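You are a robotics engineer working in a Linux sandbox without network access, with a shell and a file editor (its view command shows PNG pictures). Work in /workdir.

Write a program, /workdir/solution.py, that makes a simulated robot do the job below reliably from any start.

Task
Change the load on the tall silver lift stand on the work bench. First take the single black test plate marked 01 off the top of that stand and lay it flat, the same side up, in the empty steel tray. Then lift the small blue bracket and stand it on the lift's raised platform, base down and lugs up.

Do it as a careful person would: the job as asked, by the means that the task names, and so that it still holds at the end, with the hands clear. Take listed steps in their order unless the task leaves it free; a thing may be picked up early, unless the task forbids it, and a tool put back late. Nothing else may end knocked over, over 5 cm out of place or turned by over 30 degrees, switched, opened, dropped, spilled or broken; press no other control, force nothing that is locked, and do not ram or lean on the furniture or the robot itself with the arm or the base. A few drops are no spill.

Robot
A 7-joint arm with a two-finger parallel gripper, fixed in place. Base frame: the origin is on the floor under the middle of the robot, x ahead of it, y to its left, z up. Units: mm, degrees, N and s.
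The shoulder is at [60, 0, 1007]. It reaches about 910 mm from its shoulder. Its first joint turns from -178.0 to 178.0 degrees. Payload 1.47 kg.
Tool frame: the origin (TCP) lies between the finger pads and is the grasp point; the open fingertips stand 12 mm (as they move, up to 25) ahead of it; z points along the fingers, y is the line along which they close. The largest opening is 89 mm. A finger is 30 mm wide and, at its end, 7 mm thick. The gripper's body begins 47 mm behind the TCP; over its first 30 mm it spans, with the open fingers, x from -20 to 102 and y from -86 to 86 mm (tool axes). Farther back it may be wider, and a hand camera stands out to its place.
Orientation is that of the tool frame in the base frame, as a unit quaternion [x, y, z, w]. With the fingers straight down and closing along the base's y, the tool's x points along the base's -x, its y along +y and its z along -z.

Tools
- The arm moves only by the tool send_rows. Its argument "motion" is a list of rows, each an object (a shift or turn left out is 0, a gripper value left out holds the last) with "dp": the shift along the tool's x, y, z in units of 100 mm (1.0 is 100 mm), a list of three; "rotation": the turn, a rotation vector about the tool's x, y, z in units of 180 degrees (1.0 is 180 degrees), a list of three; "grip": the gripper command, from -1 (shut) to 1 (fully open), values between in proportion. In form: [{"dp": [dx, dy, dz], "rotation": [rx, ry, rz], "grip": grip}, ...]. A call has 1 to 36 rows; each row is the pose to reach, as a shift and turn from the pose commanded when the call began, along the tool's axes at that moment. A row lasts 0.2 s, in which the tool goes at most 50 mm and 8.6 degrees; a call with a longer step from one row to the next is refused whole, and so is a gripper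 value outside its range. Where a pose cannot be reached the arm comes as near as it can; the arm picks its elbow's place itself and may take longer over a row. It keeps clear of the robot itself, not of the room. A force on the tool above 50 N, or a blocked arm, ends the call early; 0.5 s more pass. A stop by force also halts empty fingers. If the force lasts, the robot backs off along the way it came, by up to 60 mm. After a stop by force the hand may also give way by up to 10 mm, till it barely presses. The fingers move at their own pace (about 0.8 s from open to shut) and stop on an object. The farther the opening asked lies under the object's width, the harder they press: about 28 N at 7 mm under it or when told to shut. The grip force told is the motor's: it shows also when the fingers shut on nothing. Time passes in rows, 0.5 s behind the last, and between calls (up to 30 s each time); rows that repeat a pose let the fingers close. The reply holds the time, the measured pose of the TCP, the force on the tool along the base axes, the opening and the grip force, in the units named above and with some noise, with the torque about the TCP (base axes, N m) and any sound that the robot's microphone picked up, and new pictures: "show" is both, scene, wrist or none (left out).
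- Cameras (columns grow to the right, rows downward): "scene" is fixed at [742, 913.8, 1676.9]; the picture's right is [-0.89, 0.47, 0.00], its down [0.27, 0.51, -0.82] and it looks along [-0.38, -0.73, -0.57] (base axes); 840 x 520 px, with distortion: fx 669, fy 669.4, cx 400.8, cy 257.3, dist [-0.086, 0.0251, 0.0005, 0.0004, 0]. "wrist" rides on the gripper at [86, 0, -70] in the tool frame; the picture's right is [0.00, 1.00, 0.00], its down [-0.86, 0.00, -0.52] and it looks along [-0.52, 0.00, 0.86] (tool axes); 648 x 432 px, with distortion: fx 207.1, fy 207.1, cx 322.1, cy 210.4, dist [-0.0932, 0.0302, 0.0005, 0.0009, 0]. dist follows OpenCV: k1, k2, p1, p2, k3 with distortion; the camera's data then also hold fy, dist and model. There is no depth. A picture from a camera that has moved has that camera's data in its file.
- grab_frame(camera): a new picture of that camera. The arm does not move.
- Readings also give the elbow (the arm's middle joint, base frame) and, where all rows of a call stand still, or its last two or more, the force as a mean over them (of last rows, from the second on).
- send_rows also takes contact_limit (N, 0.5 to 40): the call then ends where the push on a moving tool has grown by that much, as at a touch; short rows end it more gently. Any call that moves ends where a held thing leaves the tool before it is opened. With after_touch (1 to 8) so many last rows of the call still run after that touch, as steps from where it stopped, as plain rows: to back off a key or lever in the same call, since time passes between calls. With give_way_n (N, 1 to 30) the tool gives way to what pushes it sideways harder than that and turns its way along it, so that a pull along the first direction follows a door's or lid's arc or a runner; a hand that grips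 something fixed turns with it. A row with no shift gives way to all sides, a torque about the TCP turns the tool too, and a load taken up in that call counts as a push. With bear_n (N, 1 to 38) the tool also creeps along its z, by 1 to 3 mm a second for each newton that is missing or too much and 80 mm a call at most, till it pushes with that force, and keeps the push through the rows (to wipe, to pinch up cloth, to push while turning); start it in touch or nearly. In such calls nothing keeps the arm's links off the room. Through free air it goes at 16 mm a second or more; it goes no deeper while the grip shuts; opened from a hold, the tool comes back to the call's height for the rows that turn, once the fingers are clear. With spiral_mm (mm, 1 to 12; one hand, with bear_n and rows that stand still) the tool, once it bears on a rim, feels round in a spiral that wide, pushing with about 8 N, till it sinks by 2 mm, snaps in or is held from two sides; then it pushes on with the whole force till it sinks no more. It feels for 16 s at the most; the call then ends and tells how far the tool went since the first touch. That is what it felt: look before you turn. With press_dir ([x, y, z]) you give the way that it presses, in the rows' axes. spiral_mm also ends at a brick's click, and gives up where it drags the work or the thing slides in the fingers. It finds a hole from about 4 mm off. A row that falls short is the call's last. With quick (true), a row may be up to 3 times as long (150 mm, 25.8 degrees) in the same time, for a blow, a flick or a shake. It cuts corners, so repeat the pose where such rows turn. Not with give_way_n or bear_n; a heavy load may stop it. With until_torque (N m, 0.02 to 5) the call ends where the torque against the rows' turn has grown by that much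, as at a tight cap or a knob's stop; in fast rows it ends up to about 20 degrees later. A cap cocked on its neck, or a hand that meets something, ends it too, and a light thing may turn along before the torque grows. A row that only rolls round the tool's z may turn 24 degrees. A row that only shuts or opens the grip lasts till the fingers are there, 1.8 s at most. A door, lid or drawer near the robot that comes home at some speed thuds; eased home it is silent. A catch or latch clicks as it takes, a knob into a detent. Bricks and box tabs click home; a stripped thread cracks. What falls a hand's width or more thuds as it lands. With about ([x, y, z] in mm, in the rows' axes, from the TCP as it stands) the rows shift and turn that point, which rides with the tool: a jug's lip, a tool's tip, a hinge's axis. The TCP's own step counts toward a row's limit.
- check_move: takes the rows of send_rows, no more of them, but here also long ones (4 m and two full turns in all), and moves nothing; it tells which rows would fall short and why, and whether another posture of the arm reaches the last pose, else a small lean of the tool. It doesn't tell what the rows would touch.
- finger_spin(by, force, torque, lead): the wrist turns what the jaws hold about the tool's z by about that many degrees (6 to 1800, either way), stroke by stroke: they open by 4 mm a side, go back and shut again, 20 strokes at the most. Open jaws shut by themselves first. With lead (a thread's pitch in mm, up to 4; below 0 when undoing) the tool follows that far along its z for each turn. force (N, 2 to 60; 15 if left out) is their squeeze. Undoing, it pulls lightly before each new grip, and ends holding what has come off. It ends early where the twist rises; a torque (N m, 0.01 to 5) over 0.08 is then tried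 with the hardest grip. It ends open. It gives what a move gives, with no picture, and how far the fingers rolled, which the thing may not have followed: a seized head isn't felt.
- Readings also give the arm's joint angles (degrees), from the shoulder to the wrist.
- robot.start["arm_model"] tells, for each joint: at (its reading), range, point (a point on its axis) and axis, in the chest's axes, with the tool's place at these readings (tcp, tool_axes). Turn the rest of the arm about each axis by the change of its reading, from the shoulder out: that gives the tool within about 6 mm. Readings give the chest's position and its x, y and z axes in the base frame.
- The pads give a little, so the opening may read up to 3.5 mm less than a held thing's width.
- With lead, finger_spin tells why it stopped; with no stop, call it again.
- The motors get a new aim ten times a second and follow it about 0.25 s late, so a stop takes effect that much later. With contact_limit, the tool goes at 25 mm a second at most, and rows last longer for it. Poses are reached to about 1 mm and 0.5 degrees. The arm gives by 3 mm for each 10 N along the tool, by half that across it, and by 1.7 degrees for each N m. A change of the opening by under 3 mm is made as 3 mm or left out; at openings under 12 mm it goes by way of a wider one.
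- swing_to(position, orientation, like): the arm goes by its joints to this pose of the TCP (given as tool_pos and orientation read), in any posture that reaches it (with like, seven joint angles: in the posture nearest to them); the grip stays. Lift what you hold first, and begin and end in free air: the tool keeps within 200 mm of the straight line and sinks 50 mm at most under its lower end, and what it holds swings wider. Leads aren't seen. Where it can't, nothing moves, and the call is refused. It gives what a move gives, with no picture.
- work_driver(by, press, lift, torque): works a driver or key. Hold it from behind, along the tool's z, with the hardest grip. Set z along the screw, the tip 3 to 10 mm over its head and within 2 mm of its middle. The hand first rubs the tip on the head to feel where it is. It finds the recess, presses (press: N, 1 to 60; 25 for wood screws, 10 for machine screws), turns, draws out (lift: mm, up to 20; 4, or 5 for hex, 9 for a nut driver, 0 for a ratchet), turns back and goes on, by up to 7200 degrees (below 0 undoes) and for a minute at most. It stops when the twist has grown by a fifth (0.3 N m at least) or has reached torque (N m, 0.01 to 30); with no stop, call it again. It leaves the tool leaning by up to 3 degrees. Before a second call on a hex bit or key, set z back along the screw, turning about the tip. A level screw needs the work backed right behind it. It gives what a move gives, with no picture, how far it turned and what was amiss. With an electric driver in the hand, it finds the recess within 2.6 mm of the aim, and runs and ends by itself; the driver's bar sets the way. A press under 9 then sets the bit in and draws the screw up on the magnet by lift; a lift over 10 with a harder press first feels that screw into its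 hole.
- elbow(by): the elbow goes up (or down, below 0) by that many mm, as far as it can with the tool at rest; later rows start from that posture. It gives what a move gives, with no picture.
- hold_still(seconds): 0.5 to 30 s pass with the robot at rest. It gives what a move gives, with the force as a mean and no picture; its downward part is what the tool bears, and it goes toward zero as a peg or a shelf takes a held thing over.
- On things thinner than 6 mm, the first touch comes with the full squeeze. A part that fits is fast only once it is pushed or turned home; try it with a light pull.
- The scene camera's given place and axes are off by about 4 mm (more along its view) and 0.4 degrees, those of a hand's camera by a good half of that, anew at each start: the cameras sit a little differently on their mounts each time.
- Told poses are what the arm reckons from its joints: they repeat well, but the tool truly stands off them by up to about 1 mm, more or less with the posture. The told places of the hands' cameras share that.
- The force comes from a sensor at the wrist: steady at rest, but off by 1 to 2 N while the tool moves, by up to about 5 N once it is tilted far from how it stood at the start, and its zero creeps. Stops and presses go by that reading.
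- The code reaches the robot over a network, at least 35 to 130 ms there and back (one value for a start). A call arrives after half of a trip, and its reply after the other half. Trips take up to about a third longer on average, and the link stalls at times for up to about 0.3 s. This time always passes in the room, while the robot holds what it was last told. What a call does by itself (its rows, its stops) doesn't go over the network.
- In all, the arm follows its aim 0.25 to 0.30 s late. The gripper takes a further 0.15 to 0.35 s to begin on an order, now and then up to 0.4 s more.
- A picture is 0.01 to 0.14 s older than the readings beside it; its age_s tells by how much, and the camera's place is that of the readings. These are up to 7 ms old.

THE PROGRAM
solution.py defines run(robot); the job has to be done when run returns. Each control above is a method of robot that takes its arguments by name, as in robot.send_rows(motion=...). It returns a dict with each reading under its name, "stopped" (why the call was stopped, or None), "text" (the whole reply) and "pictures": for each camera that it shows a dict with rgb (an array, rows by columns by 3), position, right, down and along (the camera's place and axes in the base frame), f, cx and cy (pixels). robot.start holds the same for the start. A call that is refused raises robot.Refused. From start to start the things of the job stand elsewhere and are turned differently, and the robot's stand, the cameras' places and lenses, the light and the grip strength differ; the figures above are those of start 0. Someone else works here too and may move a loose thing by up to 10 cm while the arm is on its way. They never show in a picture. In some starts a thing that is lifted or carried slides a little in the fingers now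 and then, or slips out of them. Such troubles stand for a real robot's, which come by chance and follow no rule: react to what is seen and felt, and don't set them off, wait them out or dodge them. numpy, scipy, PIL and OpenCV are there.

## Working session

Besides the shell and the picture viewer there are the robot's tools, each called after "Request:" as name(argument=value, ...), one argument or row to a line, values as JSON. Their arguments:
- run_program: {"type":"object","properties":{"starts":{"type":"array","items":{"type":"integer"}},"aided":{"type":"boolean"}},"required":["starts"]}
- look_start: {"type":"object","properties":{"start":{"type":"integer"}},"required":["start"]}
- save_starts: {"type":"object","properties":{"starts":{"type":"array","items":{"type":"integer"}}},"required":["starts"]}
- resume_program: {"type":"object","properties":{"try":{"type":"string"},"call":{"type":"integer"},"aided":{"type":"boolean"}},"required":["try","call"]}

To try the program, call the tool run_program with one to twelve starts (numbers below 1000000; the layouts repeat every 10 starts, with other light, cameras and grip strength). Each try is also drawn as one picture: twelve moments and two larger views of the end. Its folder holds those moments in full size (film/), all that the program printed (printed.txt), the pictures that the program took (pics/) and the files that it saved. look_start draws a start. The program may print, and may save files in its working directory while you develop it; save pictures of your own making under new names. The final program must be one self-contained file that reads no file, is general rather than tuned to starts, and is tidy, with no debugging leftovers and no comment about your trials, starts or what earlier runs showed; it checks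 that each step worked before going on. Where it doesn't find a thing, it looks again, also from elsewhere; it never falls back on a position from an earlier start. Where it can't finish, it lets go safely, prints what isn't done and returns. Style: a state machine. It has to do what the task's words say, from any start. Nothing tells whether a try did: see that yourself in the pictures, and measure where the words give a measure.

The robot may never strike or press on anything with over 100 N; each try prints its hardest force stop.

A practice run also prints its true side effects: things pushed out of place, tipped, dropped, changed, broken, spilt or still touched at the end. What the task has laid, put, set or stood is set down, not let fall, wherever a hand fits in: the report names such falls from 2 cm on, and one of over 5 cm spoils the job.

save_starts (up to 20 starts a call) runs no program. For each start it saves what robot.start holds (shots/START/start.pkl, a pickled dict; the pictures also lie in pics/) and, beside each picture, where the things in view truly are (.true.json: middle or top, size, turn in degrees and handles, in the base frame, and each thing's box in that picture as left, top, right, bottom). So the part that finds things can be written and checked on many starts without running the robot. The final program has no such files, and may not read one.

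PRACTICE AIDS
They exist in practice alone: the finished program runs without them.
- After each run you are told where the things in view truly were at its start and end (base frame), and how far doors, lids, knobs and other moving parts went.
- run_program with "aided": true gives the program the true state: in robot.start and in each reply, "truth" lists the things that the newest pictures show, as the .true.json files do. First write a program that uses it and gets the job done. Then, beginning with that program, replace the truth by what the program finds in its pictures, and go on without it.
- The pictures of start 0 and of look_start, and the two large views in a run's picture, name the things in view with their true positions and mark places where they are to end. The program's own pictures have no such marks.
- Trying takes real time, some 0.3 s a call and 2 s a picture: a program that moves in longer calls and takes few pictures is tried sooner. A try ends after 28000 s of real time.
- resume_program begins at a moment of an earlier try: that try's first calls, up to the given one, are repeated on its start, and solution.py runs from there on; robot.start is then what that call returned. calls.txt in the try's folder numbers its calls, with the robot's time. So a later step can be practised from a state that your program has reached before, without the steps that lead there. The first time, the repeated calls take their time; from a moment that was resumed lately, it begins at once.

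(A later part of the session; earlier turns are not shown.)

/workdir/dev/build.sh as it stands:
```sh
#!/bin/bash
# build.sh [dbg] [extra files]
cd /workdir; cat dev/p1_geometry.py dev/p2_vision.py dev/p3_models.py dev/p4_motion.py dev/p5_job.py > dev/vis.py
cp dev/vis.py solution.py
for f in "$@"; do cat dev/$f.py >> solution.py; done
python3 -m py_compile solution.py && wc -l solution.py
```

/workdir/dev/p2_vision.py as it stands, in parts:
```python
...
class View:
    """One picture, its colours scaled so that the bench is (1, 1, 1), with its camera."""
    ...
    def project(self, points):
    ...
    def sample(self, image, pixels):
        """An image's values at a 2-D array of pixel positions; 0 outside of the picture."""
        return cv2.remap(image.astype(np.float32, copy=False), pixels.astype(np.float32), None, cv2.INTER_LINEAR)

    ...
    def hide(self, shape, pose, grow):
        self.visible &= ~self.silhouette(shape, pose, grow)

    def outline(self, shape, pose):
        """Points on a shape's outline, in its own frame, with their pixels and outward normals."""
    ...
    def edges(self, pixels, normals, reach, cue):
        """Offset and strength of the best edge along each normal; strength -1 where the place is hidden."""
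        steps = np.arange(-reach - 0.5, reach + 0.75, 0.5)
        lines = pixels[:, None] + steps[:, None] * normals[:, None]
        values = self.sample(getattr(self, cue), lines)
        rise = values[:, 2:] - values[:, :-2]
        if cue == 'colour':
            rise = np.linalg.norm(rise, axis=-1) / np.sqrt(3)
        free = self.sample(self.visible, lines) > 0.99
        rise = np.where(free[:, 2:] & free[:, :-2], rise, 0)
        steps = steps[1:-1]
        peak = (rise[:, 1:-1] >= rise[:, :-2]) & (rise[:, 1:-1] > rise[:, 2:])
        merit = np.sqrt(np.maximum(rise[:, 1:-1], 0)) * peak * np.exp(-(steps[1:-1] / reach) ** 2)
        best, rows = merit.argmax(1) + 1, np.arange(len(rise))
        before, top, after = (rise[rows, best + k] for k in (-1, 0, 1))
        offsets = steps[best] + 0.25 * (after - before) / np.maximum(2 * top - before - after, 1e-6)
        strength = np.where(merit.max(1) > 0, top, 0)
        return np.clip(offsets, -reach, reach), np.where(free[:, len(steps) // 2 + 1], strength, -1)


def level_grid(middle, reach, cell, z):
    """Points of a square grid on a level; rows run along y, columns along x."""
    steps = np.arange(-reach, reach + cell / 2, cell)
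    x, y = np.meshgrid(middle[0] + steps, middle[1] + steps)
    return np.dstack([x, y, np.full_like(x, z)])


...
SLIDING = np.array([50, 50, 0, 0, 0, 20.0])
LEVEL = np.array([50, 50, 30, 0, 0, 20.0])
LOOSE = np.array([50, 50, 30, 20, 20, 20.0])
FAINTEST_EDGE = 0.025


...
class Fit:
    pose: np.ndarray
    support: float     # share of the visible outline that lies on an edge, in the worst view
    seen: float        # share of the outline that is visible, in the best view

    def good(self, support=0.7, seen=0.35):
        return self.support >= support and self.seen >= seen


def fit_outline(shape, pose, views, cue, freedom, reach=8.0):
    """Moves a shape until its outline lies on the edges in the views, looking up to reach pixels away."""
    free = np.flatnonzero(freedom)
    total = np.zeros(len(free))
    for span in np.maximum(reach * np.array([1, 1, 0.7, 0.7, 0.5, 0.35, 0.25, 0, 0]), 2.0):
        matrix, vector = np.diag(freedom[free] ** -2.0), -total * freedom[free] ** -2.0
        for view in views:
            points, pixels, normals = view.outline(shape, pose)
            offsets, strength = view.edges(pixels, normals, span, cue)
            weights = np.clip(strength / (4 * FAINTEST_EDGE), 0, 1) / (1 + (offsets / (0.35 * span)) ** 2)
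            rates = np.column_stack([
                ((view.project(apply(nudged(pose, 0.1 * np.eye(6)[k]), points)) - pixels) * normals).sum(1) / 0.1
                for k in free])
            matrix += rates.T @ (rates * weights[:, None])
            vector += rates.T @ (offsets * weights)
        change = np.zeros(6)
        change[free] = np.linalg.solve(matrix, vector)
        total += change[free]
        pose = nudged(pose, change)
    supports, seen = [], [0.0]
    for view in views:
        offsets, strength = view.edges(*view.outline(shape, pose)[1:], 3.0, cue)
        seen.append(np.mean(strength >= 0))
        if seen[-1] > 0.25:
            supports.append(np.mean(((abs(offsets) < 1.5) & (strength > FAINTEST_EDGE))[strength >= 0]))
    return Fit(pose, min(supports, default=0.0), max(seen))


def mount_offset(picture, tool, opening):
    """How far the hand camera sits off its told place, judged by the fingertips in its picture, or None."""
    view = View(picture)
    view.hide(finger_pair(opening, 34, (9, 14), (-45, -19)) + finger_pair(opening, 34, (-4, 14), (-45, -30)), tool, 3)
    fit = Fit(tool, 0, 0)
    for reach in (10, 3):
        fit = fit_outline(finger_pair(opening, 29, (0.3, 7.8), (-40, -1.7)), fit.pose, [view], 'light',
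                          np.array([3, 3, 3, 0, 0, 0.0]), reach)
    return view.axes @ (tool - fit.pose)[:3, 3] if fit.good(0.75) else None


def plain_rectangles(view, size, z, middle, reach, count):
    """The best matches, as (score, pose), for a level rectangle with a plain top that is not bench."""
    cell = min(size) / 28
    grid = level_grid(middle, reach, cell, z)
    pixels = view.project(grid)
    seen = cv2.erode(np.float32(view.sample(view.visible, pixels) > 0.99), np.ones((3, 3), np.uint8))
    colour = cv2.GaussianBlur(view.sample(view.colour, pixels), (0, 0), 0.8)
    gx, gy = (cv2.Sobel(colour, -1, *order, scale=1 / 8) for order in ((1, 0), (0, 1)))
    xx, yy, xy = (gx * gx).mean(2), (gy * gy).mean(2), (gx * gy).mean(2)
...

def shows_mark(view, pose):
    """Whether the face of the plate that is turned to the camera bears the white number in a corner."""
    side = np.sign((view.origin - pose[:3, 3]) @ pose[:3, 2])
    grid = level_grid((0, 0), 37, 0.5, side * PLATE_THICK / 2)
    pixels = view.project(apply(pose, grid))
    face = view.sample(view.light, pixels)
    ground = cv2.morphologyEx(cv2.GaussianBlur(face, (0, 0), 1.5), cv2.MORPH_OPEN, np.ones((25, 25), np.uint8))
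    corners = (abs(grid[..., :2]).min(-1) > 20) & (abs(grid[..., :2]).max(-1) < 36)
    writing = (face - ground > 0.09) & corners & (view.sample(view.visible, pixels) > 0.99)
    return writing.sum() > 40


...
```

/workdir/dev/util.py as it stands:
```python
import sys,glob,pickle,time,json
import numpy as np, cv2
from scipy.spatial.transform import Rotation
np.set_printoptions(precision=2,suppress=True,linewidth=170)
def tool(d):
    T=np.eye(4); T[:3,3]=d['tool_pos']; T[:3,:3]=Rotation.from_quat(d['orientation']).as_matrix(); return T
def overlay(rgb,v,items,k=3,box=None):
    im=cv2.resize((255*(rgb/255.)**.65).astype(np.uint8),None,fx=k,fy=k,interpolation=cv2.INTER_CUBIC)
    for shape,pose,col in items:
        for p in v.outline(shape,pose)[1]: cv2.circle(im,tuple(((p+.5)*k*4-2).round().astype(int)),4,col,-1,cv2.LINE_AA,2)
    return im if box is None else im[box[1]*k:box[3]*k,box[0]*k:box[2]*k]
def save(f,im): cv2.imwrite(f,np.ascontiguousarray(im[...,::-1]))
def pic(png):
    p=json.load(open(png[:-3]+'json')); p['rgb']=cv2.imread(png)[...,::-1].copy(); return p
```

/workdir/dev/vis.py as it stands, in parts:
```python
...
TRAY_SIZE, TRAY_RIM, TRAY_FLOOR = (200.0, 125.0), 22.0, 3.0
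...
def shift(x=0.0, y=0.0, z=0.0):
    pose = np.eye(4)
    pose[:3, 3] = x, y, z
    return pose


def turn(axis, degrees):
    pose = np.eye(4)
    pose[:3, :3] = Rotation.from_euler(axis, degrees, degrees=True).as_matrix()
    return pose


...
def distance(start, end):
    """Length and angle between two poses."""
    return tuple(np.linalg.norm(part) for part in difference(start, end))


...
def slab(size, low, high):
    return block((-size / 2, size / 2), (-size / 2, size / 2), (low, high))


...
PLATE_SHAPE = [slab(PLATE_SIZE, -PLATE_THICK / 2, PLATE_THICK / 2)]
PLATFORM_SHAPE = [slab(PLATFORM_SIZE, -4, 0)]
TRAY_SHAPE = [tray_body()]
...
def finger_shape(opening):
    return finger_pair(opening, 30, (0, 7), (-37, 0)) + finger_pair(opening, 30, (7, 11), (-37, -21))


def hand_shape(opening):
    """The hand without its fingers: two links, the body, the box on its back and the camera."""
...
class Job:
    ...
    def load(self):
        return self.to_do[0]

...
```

```bash
cd /workdir && python3 - <<'E'
s=open('dev/p2_vision.py').read()

s=s.replace("""        lines = pixels[:, None] + steps[:, None] * normals[:, None]
        values = self.sample(getattr(self, cue), lines)
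""","""        lines = pixels[:, None] + steps[:, None] * normals[:, None]
        along = normals[:, None, ::-1] * (1, -1)
        values = np.mean([self.sample(getattr(self, cue), lines + k * along) for k in (-2, 0, 2)], axis=0)
""")

old=s[s.index("    supports, seen = [], [0.0]"):s.index("def mount_offset")]
new='''    on_edge, seen = [], []
    for view in views:
        offsets, strength = view.edges(*view.outline(shape, pose)[1:], 3.0, cue)
        on_edge.extend(((abs(offsets) < 1.5) & (strength > FAINTEST_EDGE[cue]))[strength >= 0])
        seen.append(np.mean(strength >= 0))
    return Fit(pose, np.mean(on_edge or [0]), max(seen))


'''
s=s.replace(old,new)
s=s.replace("FAINTEST_EDGE = 0.025\n","FAINTEST_EDGE = {'light': 0.02, 'colour': 0.02, 'yellow': 0.08}\n")
s=s.replace("strength / (4 * FAINTEST_EDGE)","strength / (4 * FAINTEST_EDGE[cue])")
s=s.replace("lies on an edge, in the worst view","lies on an edge")

old=s[s.index("def plain_rectangles"):s.index("def shows_mark")]
new='''def rectangle_scores(view, size, cue, grid, yaws):
    """For each yaw and place, how well a rectangle with a plain top that is not bench matches the view."""
    cell = grid[0, 1, 0] - grid[0, 0, 0]
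    pixels = view.project(grid)
    seen = cv2.erode(np.float32(view.sample(view.visible, pixels) > 0.99), np.ones((3, 3), np.uint8))
    image = cv2.GaussianBlur(view.sample(getattr(view, cue), pixels), (0, 0), 0.8)
    gx, gy = (np.atleast_3d(cv2.Sobel(image, -1, *order, scale=1 / 8)) for order in ((1, 0), (0, 1)))
    xx, yy, xy = (gx * gx).mean(2), (gy * gy).mean(2), (gx * gy).mean(2)
    edge = (xx + yy) / (xx + yy + FAINTEST_EDGE[cue] ** 2) * seen
    double_angle = (xx - yy + 2j * xy) / (xx + yy + 1e-9) * edge
    unfit = np.maximum(edge, view.sample(view.bench, pixels) * seen)

    half = np.array(size) / 2
    window = level_grid((0, 0), cell * np.ceil(np.hypot(*half) / cell + 2), cell, 0)
    scores = []
    for yaw in yaws:
        u, v = np.moveaxis(abs(window @ turn('z', yaw)[:3, :2]) - half, -1, 0)
        ends, sides = np.exp(-(u / cell) ** 2) * (v < 0), np.exp(-(v / cell) ** 2) * (u < 0)
        inside = np.float32((u < -3 * cell) & (v < -3 * cell))
        across = np.float32((double_angle * np.exp(-2j * np.radians(yaw))).real)
        length = np.maximum(cv2.filter2D(seen, -1, ends + sides), 0.7 * (ends + sides).sum())
        area = np.maximum(cv2.filter2D(seen, -1, inside), 10)
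        scores.append(cv2.filter2D(across, -1, ends - sides) / length - cv2.filter2D(unfit, -1, inside) / area)
    return np.array(scores)


def match_rectangles(views, size, cue, z, middle, reach):
    """The few best matches in all views together, as (score, pose), for a rectangle on the level z."""
    grid = level_grid(middle, reach, min(size) / 28, z)
    yaws = range(0, 90 if size[0] == size[1] else 180, 5)
    scores = np.mean([rectangle_scores(view, size, cue, grid, yaws) for view in views], axis=0)
    best, matches = scores.max(0), []
    while len(matches) < 3 and best.max() > 0.15:
        row, column = np.unravel_index(best.argmax(), best.shape)
        matches.append((best.max(), shift(*grid[row, column]) @ turn('z', yaws[scores[:, row, column].argmax()])))
        best[np.linalg.norm(grid - grid[row, column], axis=-1) < min(size) / 2] = 0
    return matches


def find_rectangles(shape, size, levels, views, cue, freedom, middle, reach):
    """Fits of a flat rectangular thing whose top is at about one of the levels, the best first."""
    top = np.vstack(shape)[:, 2].max()
    fits = [(score, fit_outline(shape, pose @ shift(z=-top), views, cue, freedom, 6.0))
            for z in levels for score, pose in match_rectangles(views, size, cue, z, middle, reach)]
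    fits.sort(key=lambda item: -item[0] - item[1].support)
    return fits


'''
s=s.replace(old,new)
open('dev/p2_vision.py','w').write(s)
E
cat >> dev/util.py <<'E'
def load_view(f, V):
    d=pickle.load(open(f,'rb'))
    v=V.View(d['pic'], np.median(d['offsets'] or [(0,0,0)],axis=0))
    v.hide(V.finger_shape(d['opening'])+V.hand_shape(d['opening'])[:3], d['tool'], 3 if d['offsets'] else 9)
    if d['held']: v.hide(V.PLATE_SHAPE if 'plate' in d['held'] else V.BRACKET_SHAPE, d['held_pose'], 5)
    return d,v
def true_pose(d, V, name):
    t=d['truth'][{'plate':'black test plate','tray':'parts tray','bracket':'small blue bracket','lift':'lift platen top'}[name]]
    c=t.get('centre',t.get('top')); z={'plate':c[2]-.5,'tray':900,'bracket':c[2]-19,'lift':c[2]}[name]
    return V.shift(c[0],c[1],z)@V.turn('z',t['yaw'])
E
dev/build.sh dbg; cat > /tmp/t2.py <<'E'
import sys; sys.path.insert(0,'dev')
from util import *; import vis as V; from vis import *
for run in sorted(glob.glob('runs/008_*')):
    fs=[f for f in sorted(glob.glob(run+'/v_*.pkl'))[:8]]
    L=[load_view(f,V) for f in fs]; L=[(d,v) for d,v in L if d['state']==['survey']]
    for k in range(0,len(L)-1,2):
        d=L[k+1][0]; views=[L[k][1],L[k+1][1]]; t0=time.time()
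        P=true_pose(d,V,'plate'); T=true_pose(d,V,'tray')
        f=find_rectangles(PLATE_SHAPE,(80,80),[1218],views,'colour',LEVEL,(60+450,450),350)
        print(run[-6:],k,'plate',[(round(float(s),2),round(x.support,2),round(x.seen,2),round(distance(x.pose,P)[0],1)) for s,x in f])
        f=find_rectangles(TRAY_SHAPE,TRAY_SIZE,[915],views,'yellow',SLIDING,(60+280,280),500)
        print('          tray',[(round(float(s),2),round(x.support,2),round(x.seen,2),round(distance(x.pose,T)[0],1)) for s,x in f],round(time.time()-t0,1))
E
python3 /tmp/t2.py 2>&1 | sed 's/np.float64//g'
```

```text
1432 solution.py
start0 0 plate [(0.42, (0.8), (1.0), (3.1))]
          tray [(0.69, (0.81), (1.0), (8.3)), (0.22, (0.33), (0.86), (394.7)), (0.2, (0.33), (1.0), (298.6))] 1.3
start0 2 plate [(0.54, (0.88), (0.89), (2.1))]
          tray [(0.78, (0.93), (1.0), (8.8)), (0.34, (0.68), (0.51), (489.9)), (0.24, (0.7), (0.38), (441.2))] 1.2
start4 0 plate [(0.45, (0.78), (1.0), (5.4))]
          tray [(0.69, (0.97), (1.0), (13.7)), (0.21, (0.3), (1.0), (430.0)), (0.22, (0.29), (1.0), (390.0))] 1.2
start4 2 plate [(0.45, (0.77), (1.0), (4.9)), (0.16, (0.95), (0.36), (151.8)), (0.16, (0.88), (0.33), (302.7))]
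          tray [(0.69, (0.91), (1.0), (12.8)), (0.21, (0.66), (0.38), (548.5)), (0.21, (0.29), (1.0), (442.6))] 1.3
start4 4 plate [(0.57, (0.87), (1.0), (3.1))]
          tray [(0.71, (0.92), (1.0), (10.0)), (0.27, (0.37), (0.73), (541.0)), (0.26, (0.31), (1.0), (412.2))] 1.2
start4 6 plate [(0.56, (0.81), (1.0), (1.9))]
          tray [(0.69, (0.81), (1.0), (10.6)), (0.3, (0.46), (0.66), (436.7)), (0.25, (0.4), (0.62), (466.7))] 1.2
start5 0 plate [(0.44, (0.92), (1.0), (2.7))]
          tray [(0.73, (0.78), (1.0), (9.9)), (0.22, (0.29), (1.0), (291.3)), (0.18, (0.3), (1.0), (344.8))] 1.2
start5 2 plate [(0.43, (0.88), (1.0), (2.2)), (0.15, (0.96), (0.33), (274.7))]
          tray [(0.74, (0.81), (1.0), (10.0)), (0.23, (0.62), (0.42), (479.8)), (0.2, (0.33), (0.72), (479.3))] 1.2
start5 4 plate [(0.49, (0.94), (1.0), (0.8)), (0.17, (1.0), (0.32), (285.6))]
          tray [(0.75, (0.89), (1.0), (7.8)), (0.24, (0.3), (1.0), (291.1)), (0.23, (0.28), (1.0), (287.3))] 1.2
start6 0 plate [(0.56, (0.93), (1.0), (0.5)), (0.16, (1.0), (0.3), (273.2))]
          tray [(0.46, (0.89), (0.59), (10.8)), (0.34, (0.47), (0.63), (272.6)), (0.28, (0.51), (0.6), (245.5))] 1.3
```

```bash
cd /workdir && cat > /tmp/t3.py <<'E'
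import sys; sys.path.insert(0,'dev')
from util import *; import vis as V; from vis import *
ims=[]
for run in ('runs/008_start5','runs/008_start6'):
    n=0
    for f in sorted(glob.glob(run+'/v_*.pkl')):
        d=pickle.load(open(f,'rb'))
        if d['state']==['place','refit_destination'] and 'bracket' in d['held'] and n<2:
            n+=1
            d,v=load_view(f,V); T=true_pose(d,V,'lift'); print(f,T[:3,3],d['truth'].get('lift platen'))
            for size in (74,75,76,77,78):
                for th in (4,6,8):
                    fit=fit_outline([slab(size,-th,0)],T,[v],'colour',LEVEL,4); print(size,th,(fit.pose-T)[:3,3],round(fit.support,2),end=' | ')
                print()
            ims.append(overlay(d['pic']['rgb'],v,[(PLATFORM_SHAPE,T,(255,0,0))],5,(240,60,400,200)))
save('/tmp/m.png',np.hstack(ims[:1]+ims[2:3]))
E
python3 /tmp/t3.py
```

```text
runs/008_start5/v_018.pkl [ 561.  478. 1213.] {'name': 'lift platen', 'centre': [561.0, 478.0, 1181.0], 'moves': 'slides', 'axis': [0.0, 0.0, 1.0], 'now': 99.8, 'shut_open': [0.0, 100.0]}
74 4 [-1.76 -1.38  5.63] 0.99 | 74 6 [-1.05 -0.59  4.94] 0.99 | 74 8 [-0.69 -0.23  4.59] 0.99 | 
75 4 [-0.71 -0.22  3.27] 0.99 | 75 6 [0.02 0.59 2.53] 0.99 | 75 8 [-1.43 -1.01  4.1 ] 0.93 | 
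76 4 [0.38 0.97 0.84] 0.99 | 76 6 [1.1  1.77 0.08] 0.99 | 76 8 [-0.42  0.1   1.78] 0.93 | 
77 4 [ 1.43  2.15 -1.56] 0.99 | 77 6 [ 2.17  2.95 -2.37] 0.99 | 77 8 [ 0.61  1.26 -0.59] 0.92 | 
78 4 [ 2.51  3.32 -3.97] 0.99 | 78 6 [ 3.24  4.13 -4.78] 0.99 | 78 8 [ 1.67  2.41 -2.96] 0.92 | 
runs/008_start5/v_019.pkl [ 561.  478. 1205.] {'name': 'lift platen', 'centre': [561.0, 478.0, 1173.0], 'moves': 'slides', 'axis': [0.0, 0.0, 1.0], 'now': 91.9, 'shut_open': [0.0, 100.0]}
74 4 [-2.02 -1.48  5.78] 1.0 | 74 6 [-2.57 -2.07  6.35] 0.85 | 74 8 [-2.25 -1.75  6.  ] 0.88 | 
75 4 [-0.96 -0.38  3.29] 1.0 | 75 6 [-1.5  -0.96  3.85] 0.85 | 75 8 [-1.1  -0.58  3.42] 0.87 | 
76 4 [0.09 0.72 0.82] 1.0 | 76 6 [-0.46  0.11  1.38] 0.85 | 76 8 [-0.04  0.52  0.92] 0.87 | 
77 4 [ 1.15  1.81 -1.69] 1.0 | 77 6 [ 0.66  1.28 -1.19] 0.84 | 77 8 [ 1.05  1.65 -1.62] 0.87 | 
78 4 [ 2.12  2.81 -4.13] 1.0 | 78 6 [ 1.61  2.26 -3.62] 0.84 | 78 8 [ 2.11  2.75 -4.11] 0.87 | 
runs/008_start6/v_015.pkl [ 526.  443. 1213.] {'name': 'lift platen', 'centre': [526.0, 443.0, 1181.0], 'moves': 'slides', 'axis': [0.0, 0.0, 1.0], 'now': 99.9, 'shut_open': [0.0, 100.0]}
74 4 [-1.86 -1.87  5.42] 0.99 | 74 6 [-1.28 -1.31  4.95] 0.97 | 74 8 [-2.38 -2.37  5.93] 0.94 | 
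75 4 [-0.84 -0.82  3.06] 0.99 | 75 6 [-0.25 -0.25  2.55] 0.97 | 75 8 [-1.38 -1.34  3.6 ] 0.94 | 
76 4 [0.19 0.23 0.68] 0.99 | 76 6 [0.78 0.8  0.18] 0.97 | 76 8 [-0.38 -0.31  1.25] 0.94 | 
77 4 [ 1.21  1.29 -1.7 ] 0.99 | 77 6 [ 1.81  1.86 -2.2 ] 0.97 | 77 8 [ 0.63  0.72 -1.11] 0.94 | 
78 4 [ 2.23  2.34 -4.06] 0.99 | 78 6 [ 2.71  2.78 -4.54] 0.96 | 78 8 [ 1.63  1.75 -3.45] 0.94 | 
```

View /tmp/m.png

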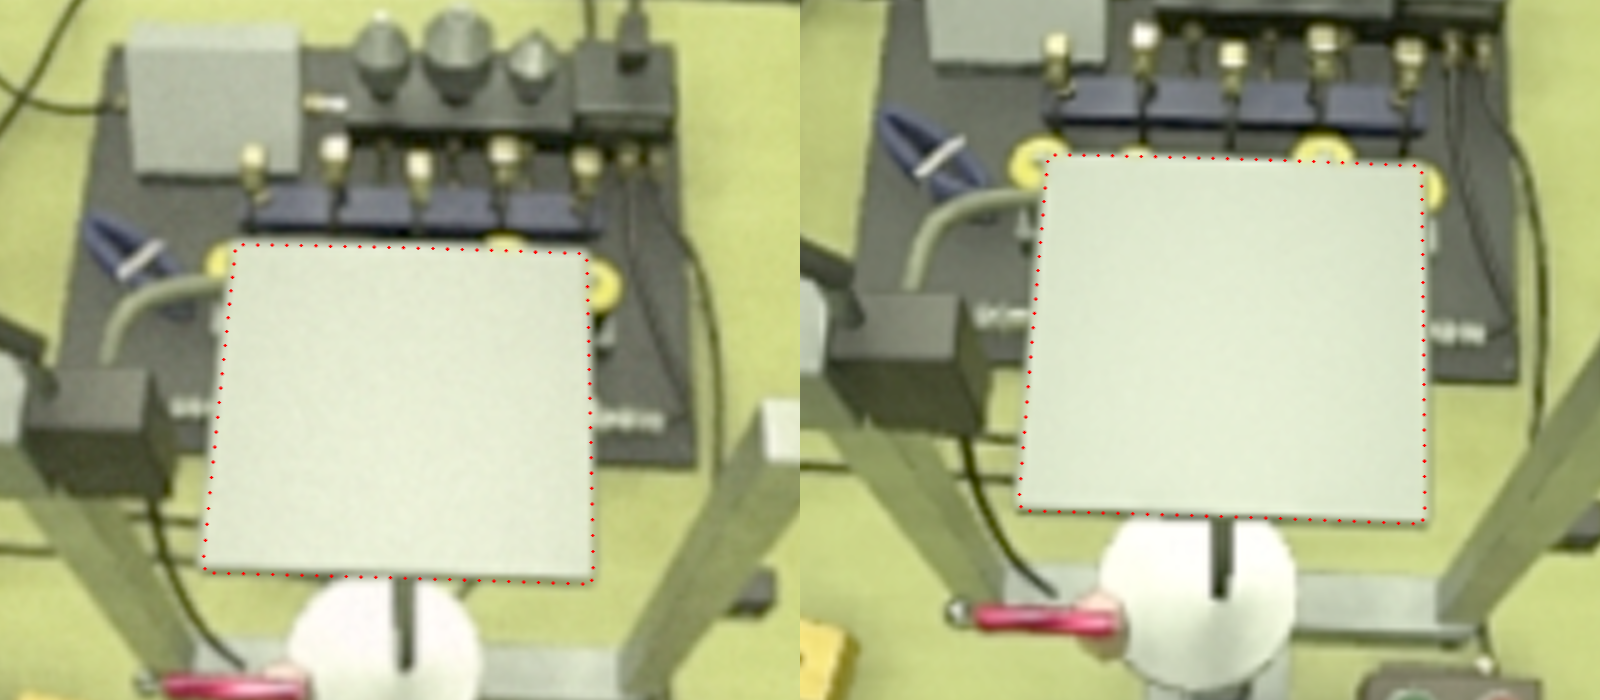

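```bash
cd /workdir && ls runs && wc -l dev/p*.py && grep -n "def \|^class " dev/p2_vision.py && grep -v '^\s*$' runs/008_start6/printed.txt | cut -c1-170 | grep -v "    view\|>> refit\|send_" | sed -n 1,60p
```

```text
002_start1
003_start5
004_start2
005_start1
005_start2
005_start3
006_start1
007_start3
008_start0
008_start4
008_start5
008_start6
  170 dev/p1_geometry.py
  273 dev/p2_vision.py
  312 dev/p3_models.py
  295 dev/p4_motion.py
  321 dev/p5_job.py
    8 dev/pv.py
 1379 total
3:class View:
6:    def __init__(self, picture, offset=(0, 0, 0)):
25:    def local(self, points):
28:    def project(self, points):
38:    def sample(self, image, pixels):
42:    def rim(self, points, spacing):
55:    def silhouette(self, shape, pose, grow=0):
62:    def hide(self, shape, pose, grow):
65:    def outline(self, shape, pose):
80:    def edges(self, pixels, normals, reach, cue):
101:def level_grid(middle, reach, cell, z):
116:class Fit:
121:    def good(self, support=0.7, seen=0.35):
125:def fit_outline(shape, pose, views, cue, freedom, reach=8.0):
152:def mount_offset(picture, tool, opening):
163:def rectangle_scores(view, size, cue, grid, yaws):
189:def match_rectangles(views, size, cue, z, middle, reach):
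202:def find_rectangles(shape, size, levels, views, cue, freedom, middle, reach):
211:def shows_mark(view, pose):
223:def blue_spots(view, z):
241:def blue_overlap(views, pose):
256:def match_bracket(views, spot, z):
>> survey
<< survey cpu 4.9 the test plate [ 526.2  444.5 1215. ] yaw 46.4 slope 0.0 TRUE [526.0, 443.0, 1216.0] -43.0 tilt 0 [1213.0, 1218.0]
   tray [171.7 381.4 900. ] yaw 136.1 slope 0.0  TRUE [175.0, 377.0, 903.0] 137.0 tilt None None lift [ 526.2  444.5 1212.5] yaw 46.4 slope 0.0 offs [[-1.17, 2.43, 0.59],
>> pick
   PLAN pick az 46 tilt 30 width 80.0 at [-2.7  0.   6.3] cost 1.29 J [ 42. -10.   0.  90.   2.  70.  -5.]
<< refit_load cpu 0.1 the test plate [ 526.5  443.  1214.4] yaw 46.7 slope 0.0 TRUE [526.0, 443.0, 1216.0] -43.0 tilt 0 [1213.0, 1218.0]
<< refit_load cpu 0.1 the test plate [ 525.5  442.4 1216. ] yaw 46.6 slope 0.0 TRUE [526.0, 443.0, 1216.0] -43.0 tilt 0 [1213.0, 1218.0]
<< pick cpu 1.5 the test plate [ 525.5  442.4 1216. ] yaw 46.6 slope 0.0 TRUE [440.0, 351.0, 1258.0] -43.0 tilt 0 [1255.0, 1261.0]
>> place
   PLAN place final True [169.8 379.5 924.3] az 46 tilt 30 cost 0.45 J [ 80. -36.   2. 137. -19.  55.  43.]
<< refit_destination cpu 0.1 the test plate [ 525.5  442.4 1216. ] yaw 46.6 slope 0.0 TRUE [172.0, 381.0, 983.0] -43.0 tilt 0 [980.0, 986.0]
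   tray [173.9 376.5 900. ] yaw 136.9 slope 0.0  TRUE [175.0, 377.0, 903.0] 137.0 tilt None None lift [ 525.5  442.4 1213.5] yaw 46.6 slope 0.0 offs [[-1.17, 2.43, 0.59],
<< place cpu 0.2 the test plate [173.6 376.6 905.7] yaw 47.0 slope 0.2 TRUE [174.0, 376.0, 906.0] -43.0 tilt 0 [904.0, 909.0]
>> check
<< check cpu 0.2 the test plate [173.6 375.5 905.7] yaw 46.8 slope 0.2 TRUE [174.0, 376.0, 906.0] -43.0 tilt 0 [904.0, 909.0]
>> inspect
<< inspect cpu 0.9 the blue bracket [244.8 233.6 900. ] yaw 40.1 slope 0.0 TRUE [245.0, 234.0, 919.0] -140.0 tilt 0 [900.0, 938.0]
>> pick
   PLAN pick az 40 tilt 35 width 28 at [-4.5  0.  31.9] cost 2.85 J [  91.  -36.  -11.  128.  148.  -63. -131.]
    swing n=0 t=71.3 p=[240.9, 230.4, 1107.0] F=[0.0, -0.3, 0.0] w=88.9 J=[93, -36, -12, 128, 147, -63, -130] L=['slides'] 
<< refit_load cpu 0.1 the blue bracket [244.8 233.6 900. ] yaw 40.1 slope 0.0 TRUE [276.0, 146.0, 919.0] 166.0 tilt 0 [900.0, 938.0]
<< pick cpu 1.1 the blue bracket [244.8 233.6 900. ] yaw 40.1 slope 0.0 TRUE [276.0, 146.0, 919.0] 166.0 tilt 0 [900.0, 938.0]
PICK: the blue bracket is not where it was
>> inspect
    swing n=0 t=84.3 p=[259.3, 251.5, 1099.6] F=[0.0, 0.1, -0.2] w=88.9 J=[46, -30, 4, 123, 2, 87, -2] L=['slides'] 
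<< inspect cpu 1.0 the blue bracket [264.5 154.3 930.7] yaw -177.6 slope 126.1 TRUE [276.0, 146.0, 919.0] 166.0 tilt 0 [900.0, 938.0]
>> pick
<< pick cpu 0.2 the blue bracket [264.5 154.3 930.7] yaw -177.6 slope 126.1 TRUE [276.0, 146.0, 919.0] 166.0 tilt 0 [900.0, 938.0]
PICK: there is no way to grip the blue bracket
>> inspect
<< inspect cpu 0.9 the blue bracket [275.7 146.4 900. ] yaw 166.3 slope 0.0 TRUE [276.0, 146.0, 919.0] 166.0 tilt 0 [900.0, 938.0]
>> pick
   PLAN pick az 166 tilt 40 width 28 at [-5.7  0.  31.6] cost 2.80 J [  22.  -14.   -6.  112.   19.  117. -147.]
    swing n=0 t=99.7 p=[281.3, 144.8, 1106.3] F=[0.2, -0.2, -0.2] w=88.9 J=[24, -14, -8, 112, 19, 117, -147] L=['slides'] 
<< refit_load cpu 0.1 the blue bracket [277.7 144.5 900. ] yaw 165.5 slope 0.0 TRUE [276.0, 146.0, 919.0] 166.0 tilt 0 [900.0, 938.0]
<< pick cpu 1.0 the blue bracket [277.7 144.5 900. ] yaw 165.5 slope 0.0 TRUE [276.0, 145.0, 984.0] 165.0 tilt 0 [965.0, 1003.0]
>> place
   PLAN place final True [ 521.6  438.2 1245.6] az 47 tilt 40 cost 0.76 J [ 42. -16.  -0.  98.   4.  58.  -6.]
<< refit_destination cpu 0.1 the blue bracket [277.7 144.5 900. ] yaw 165.5 slope 0.0 TRUE [440.0, 354.0, 1275.0] 47.0 tilt 0 [1256.0, 1294.0]
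   tray [174.8 377.9 900. ] yaw 136.8 slope 0.0  TRUE [175.0, 377.0, 903.0] 137.0 tilt None None lift [ 526.3  443.3 1213.5] yaw 44.9 slope 0.0 offs [[-1.17, 2.43, 0.59],
<< place cpu 0.2 the blue bracket [ 526.4  443.  1213.6] yaw 44.7 slope 0.1 TRUE [528.0, 444.0, 1230.0] 45.0 tilt 0 [1211.0, 1249.0]
>> check
<< check cpu 0.1 the blue bracket [ 526.4  443.  1213.6] yaw 44.7 slope 0.1 TRUE [528.0, 444.0, 1230.0] 45.0 tilt 0 [1211.0, 1249.0]
CHECK: the blue bracket does not lie as it was put
>> inspect
<< inspect cpu 1.0 the blue bracket [ 526.6  444.4 1213.5] yaw 44.4 slope 0.0 TRUE [528.0, 444.0, 1230.0] 45.0 tilt 0 [1211.0, 1249.0]
>> review
<< review cpu 0.5 the blue bracket [ 526.6  444.4 1213.5] yaw 44.4 slope 0.0 TRUE [528.0, 444.0, 1230.0] 45.0 tilt 0 [1211.0, 1249.0]
>> inspect
<< inspect cpu 1.0 the blue bracket [ 523.4  441.1 1213.5] yaw 43.3 slope 0.0 TRUE [528.0, 444.0, 1230.0] 45.0 tilt 0 [1211.0, 1249.0]
>> review
<< review cpu 0.5 the blue bracket [ 523.4  441.1 1213.5] yaw 43.3 slope 0.0 TRUE [528.0, 444.0, 1230.0] 45.0 tilt 0 [1211.0, 1249.0]
>> inspect
<< inspect cpu 1.0 the blue bracket [ 528.   445.1 1208.3] yaw 45.4 slope 6.1 TRUE [528.0, 444.0, 1230.0] 45.0 tilt 0 [1211.0, 1249.0]
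>> review
<< review cpu 0.5 the blue bracket [ 528.   445.1 1208.3] yaw 45.4 slope 6.1 TRUE [528.0, 444.0, 1230.0] 45.0 tilt 0 [1211.0, 1249.0]
 END {'SURVEY': 1, 'INSPECT': 6, 'PICK': 4, 'PLACE': 2, 'CHECK': 2, 'REVIEW': 3} todo []                                                                                  
```

```bash
cd /workdir && cat > solution.py <<'E'
import numpy as np
from scipy.spatial.transform import Rotation
def run(robot):
    r=robot.start
    def L(r): return [t.get('now') for t in r['truth'] if t['name']=='lift platen']
    def down(d,n,**k):
        nonlocal r
        R=Rotation.from_quat(r['orientation']).as_matrix()
        r=robot.send_rows(motion=[{'dp':(R.T@np.array([0,0,-d*(i+1)/n])/100).tolist()} for i in range(n)],**k)
        print('move',d,n,k,r['time_s'],r['tool_pos'],r['wrist_force'],L(r),(r['stopped'] or '')[:110])
    def still():
        x=robot.hold_still(seconds=0.5); print('   still',x['tool_pos'],x['wrist_force'],x['torque'],L(x))
    robot.grab_frame(camera='wrist'); still(); still()
    down(16,8,contact_limit=1.0); still()
    down(10,20,contact_limit=0.6); still()
    down(-6,3); still()
    down(10,20,contact_limit=1.0); still()
    down(-6,3); still()
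    down(10,10,contact_limit=1.0); still()
    down(-3,3); still()
    for i in range(10): down(0.5,1); still()
    down(-10,3); still()
    x=robot.hold_still(seconds=20); print(L(x))
E
```

```text
(no output)
```

Request:
resume_program(
  try="runs/007_start3",
  call=57,
  aided=true,
)

```text
start 3: the program ran to its end; ended at 150 s after 40 calls; force stops 0; side effects: blue part is still touched; picture: runs/009_start3/film.png
truly, at the start (base frame, mm): black test plate middle [491.0, 478.0, 1216.0], turned -43.0 degrees; parts tray top [254.0, 459.0, 903.0], turned 58.0 degrees; small blue bracket middle [394.0, 180.0, 919.0], turned 42.0 degrees; lift platen top top [491.0, 478.0, 1213.0], turned -45.0 degrees
truly, at the end (base frame, mm): black test plate middle [254.0, 460.0, 906.0], turned -33.0 degrees; parts tray top [254.0, 459.0, 903.0], turned 58.0 degrees; small blue bracket middle [492.0, 479.0, 1240.0], turned 45.0 degrees; lift platen top top [491.0, 478.0, 1212.0], turned -45.0 degrees; lift platen middle [491.0, 478.0, 1179.0], slid to 98.2 (shut 0.0, open 100.0); spanner middle [451.0, 287.0, 904.0], turned -48.0 degrees; spacer block middle [340.0, 629.0, 912.0], turned -57.0 degrees; steel parts tray middle [254.0, 459.0, 911.0], turned 58.0 degrees; spacer block middle [308.0, 689.0, 912.0], turned -37.0 degrees; lift lever middle [378.0, 874.0, 1084.0], turned to 25.0 degrees (shut -25.0, open 25.0)
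truly, parts that move: lift platen slides from 0 (shut) to 100 (open) mm: 100 at the start, 98.2 to 100 on the way, 98.2 at the end; air start button slides from 0 (shut) to 3 (open) mm: -0 at the start, -0 to -0 on the way, -0 at the end; lift lever turns from -25 (shut) to 25 (open) degrees: 25 at the start, 25 to 25 on the way, 25 at the end
1, -0.6, -0.6] [0.07, 0.03, 0.0] [99.8]
move 10 20 {'contact_limit': 1.0} 99.2 [488.8, 476.4, 1244.8] [-0.1, -0.4, -0.3] [99.8] stopped in row 16: the force on the tool changed by as much as was asked; the commanded pose now lies on the r
   still [488.8, 476.4, 1244.8] [-0.3, -0.3, -0.3] [0.05, -0.02, -0.03] [99.7]
move -6 3 {} 101.5 [489.1, 476.5, 1250.6] [0.0, 0.1, -0.8] [99.7] 
   still [489.1, 476.3, 1250.7] [0.0, 0.0, -1.0] [0.03, 0.03, -0.03] [99.7]
move 10 10 {'contact_limit': 1.0} 104.9 [488.3, 476.6, 1244.6] [-0.2, -0.4, -0.2] [99.6] stopped in row 9: the force on the tool changed by as much as was asked; the commanded pose now lies on the ro
   still [488.4, 476.7, 1244.5] [-0.4, -0.4, -0.5] [0.07, -0.03, -0.02] [99.6]
move -3 3 {} 107.2 [488.5, 476.5, 1247.7] [0.0, -0.4, -0.8] [99.6] 
   still [488.6, 476.4, 1247.6] [-0.1, -0.2, -0.6] [0.02, 0.03, -0.02] [99.6]
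move 0.5 1 {} 109.1 [488.6, 476.4, 1247.6] [0.1, -0.3, -0.6] [99.6] 
   still [488.6, 476.4, 1247.6] [0.1, -0.2, -0.9] [0.05, 0.05, 0.0] [99.6]
move 0.5 1 {} 111.0 [488.6, 476.4, 1247.6] [0.1, -0.2, -0.7] [99.6] 
   still [488.6, 476.4, 1247.6] [0.0, -0.4, -0.8] [0.06, 0.04, 0.0] [99.6]
move 0.5 1 {} 112.9 [488.7, 476.6, 1246.4] [-0.3, -0.2, -0.9] [99.6] 
   still [488.6, 476.7, 1246.4] [-0.1, -0.3, -0.9] [0.05, 0.02, -0.02] [99.6]
move 0.5 1 {} 114.8 [488.6, 476.7, 1246.4] [-0.2, -0.3, -1.1] [99.6] 
   still [488.6, 476.7, 1246.4] [-0.3, -0.2, -0.9] [0.04, 0.0, -0.03] [99.6]
move 0.5 1 {} 116.7 [488.8, 475.7, 1245.7] [-0.3, -0.4, -0.7] [99.6] 
   still [488.6, 475.9, 1245.4] [-0.1, -0.1, -0.8] [0.02, 0.03, -0.02] [99.6]
move 0.5 1 {} 118.6 [488.6, 475.9, 1245.4] [-0.2, -0.5, -0.5] [99.6] 
   still [488.9, 476.2, 1245.2] [-0.3, -0.3, -0.9] [0.05, 0.0, -0.02] [99.6]
move 0.5 1 {} 120.5 [488.8, 476.2, 1244.7] [-0.1, -0.2, 0.3] [99.5] 
   still [488.7, 476.1, 1244.5] [-0.3, 0.0, 0.9] [0.06, -0.02, -0.02] [99.5]
move 0.5 1 {} 122.4 [488.7, 476.0, 1244.5] [-0.1, -0.2, 1.0] [99.5] 
   still [488.7, 476.0, 1244.4] [-0.1, -0.2, 0.9] [0.08, -0.02, 0.0] [99.4]
move 0.5 1 {} 124.3 [488.7, 476.0, 1244.2] [0.1, 0.2, 1.9] [99.2] 
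   still [488.7, 476.1, 1243.9] [-0.3, -0.1, 1.3] [0.07, -0.06, -0.02] [98.8]
move 0.5 1 {} 126.5 [488.7, 475.8, 1243.4] [-0.6, -0.2, 0.7] [98.3] 
   still [488.7, 475.8, 1243.4] [-0.4, -0.6, -0.3] [0.07, -0.03, -0.02] [98.2]
move -10 3 {} 128.8 [488.9, 476.0, 1252.5] [-0.2, -0.3, -1.0] [98.2] 
   still [489.0, 475.8, 1252.7] [0.1, -0.5, -1.1] [0.1, 0.03, 0.01] [98.2]
[98.2]
```

```bash
cd /workdir && head -12 runs/009_start3/printed.txt | cut -c1-330; grep -h "stopped in row" runs/009_start3/printed.txt | head -2
```

```text
   still [488.4, 476.4, 1265.7] [-0.1, -0.4, -0.9] [0.08, 0.01, 0.0] [99.9]
   still [488.4, 476.4, 1265.6] [-0.1, -0.5, -1.0] [0.09, 0.01, 0.0] [99.9]
move 16 8 {'contact_limit': 1.0} 87.9 [488.8, 476.4, 1250.0] [-0.1, 0.1, -0.8] [99.9] 
   still [488.7, 476.5, 1249.9] [0.1, -0.1, -1.0] [0.03, 0.04, -0.01] [99.9]
move 10 20 {'contact_limit': 0.6} 92.0 [488.9, 476.6, 1245.1] [-0.3, 0.1, -0.2] [99.8] stopped in row 12: the force on the tool changed by as much as was asked; the commanded pose now lies on the r
   still [488.9, 476.6, 1245.0] [-0.1, 0.0, 0.2] [0.03, 0.02, -0.01] [99.8]
move -6 3 {} 94.3 [488.8, 476.5, 1250.7] [-0.2, -0.3, -0.7] [99.8] 
   still [488.8, 476.3, 1251.0] [-0.1, -0.6, -0.6] [0.07, 0.03, 0.0] [99.8]
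move 10 20 {'contact_limit': 1.0} 99.2 [488.8, 476.4, 1244.8] [-0.1, -0.4, -0.3] [99.8] stopped in row 16: the force on the tool changed by as much as was asked; the commanded pose now lies on the r
   still [488.8, 476.4, 1244.8] [-0.3, -0.3, -0.3] [0.05, -0.02, -0.03] [99.7]
move -6 3 {} 101.5 [489.1, 476.5, 1250.6] [0.0, 0.1, -0.8] [99.7] 
   still [489.1, 476.3, 1250.7] [0.0, 0.0, -1.0] [0.03, 0.03, -0.03] [99.7]
move 10 20 {'contact_limit': 0.6} 92.0 [488.9, 476.6, 1245.1] [-0.3, 0.1, -0.2] [99.8] stopped in row 12: the force on the tool changed by as much as was asked; the commanded pose now lies on the r
move 10 20 {'contact_limit': 1.0} 99.2 [488.8, 476.4, 1244.8] [-0.1, -0.4, -0.3] [99.8] stopped in row 16: the force on the tool changed by as much as was asked; the commanded pose now lies on the r
```

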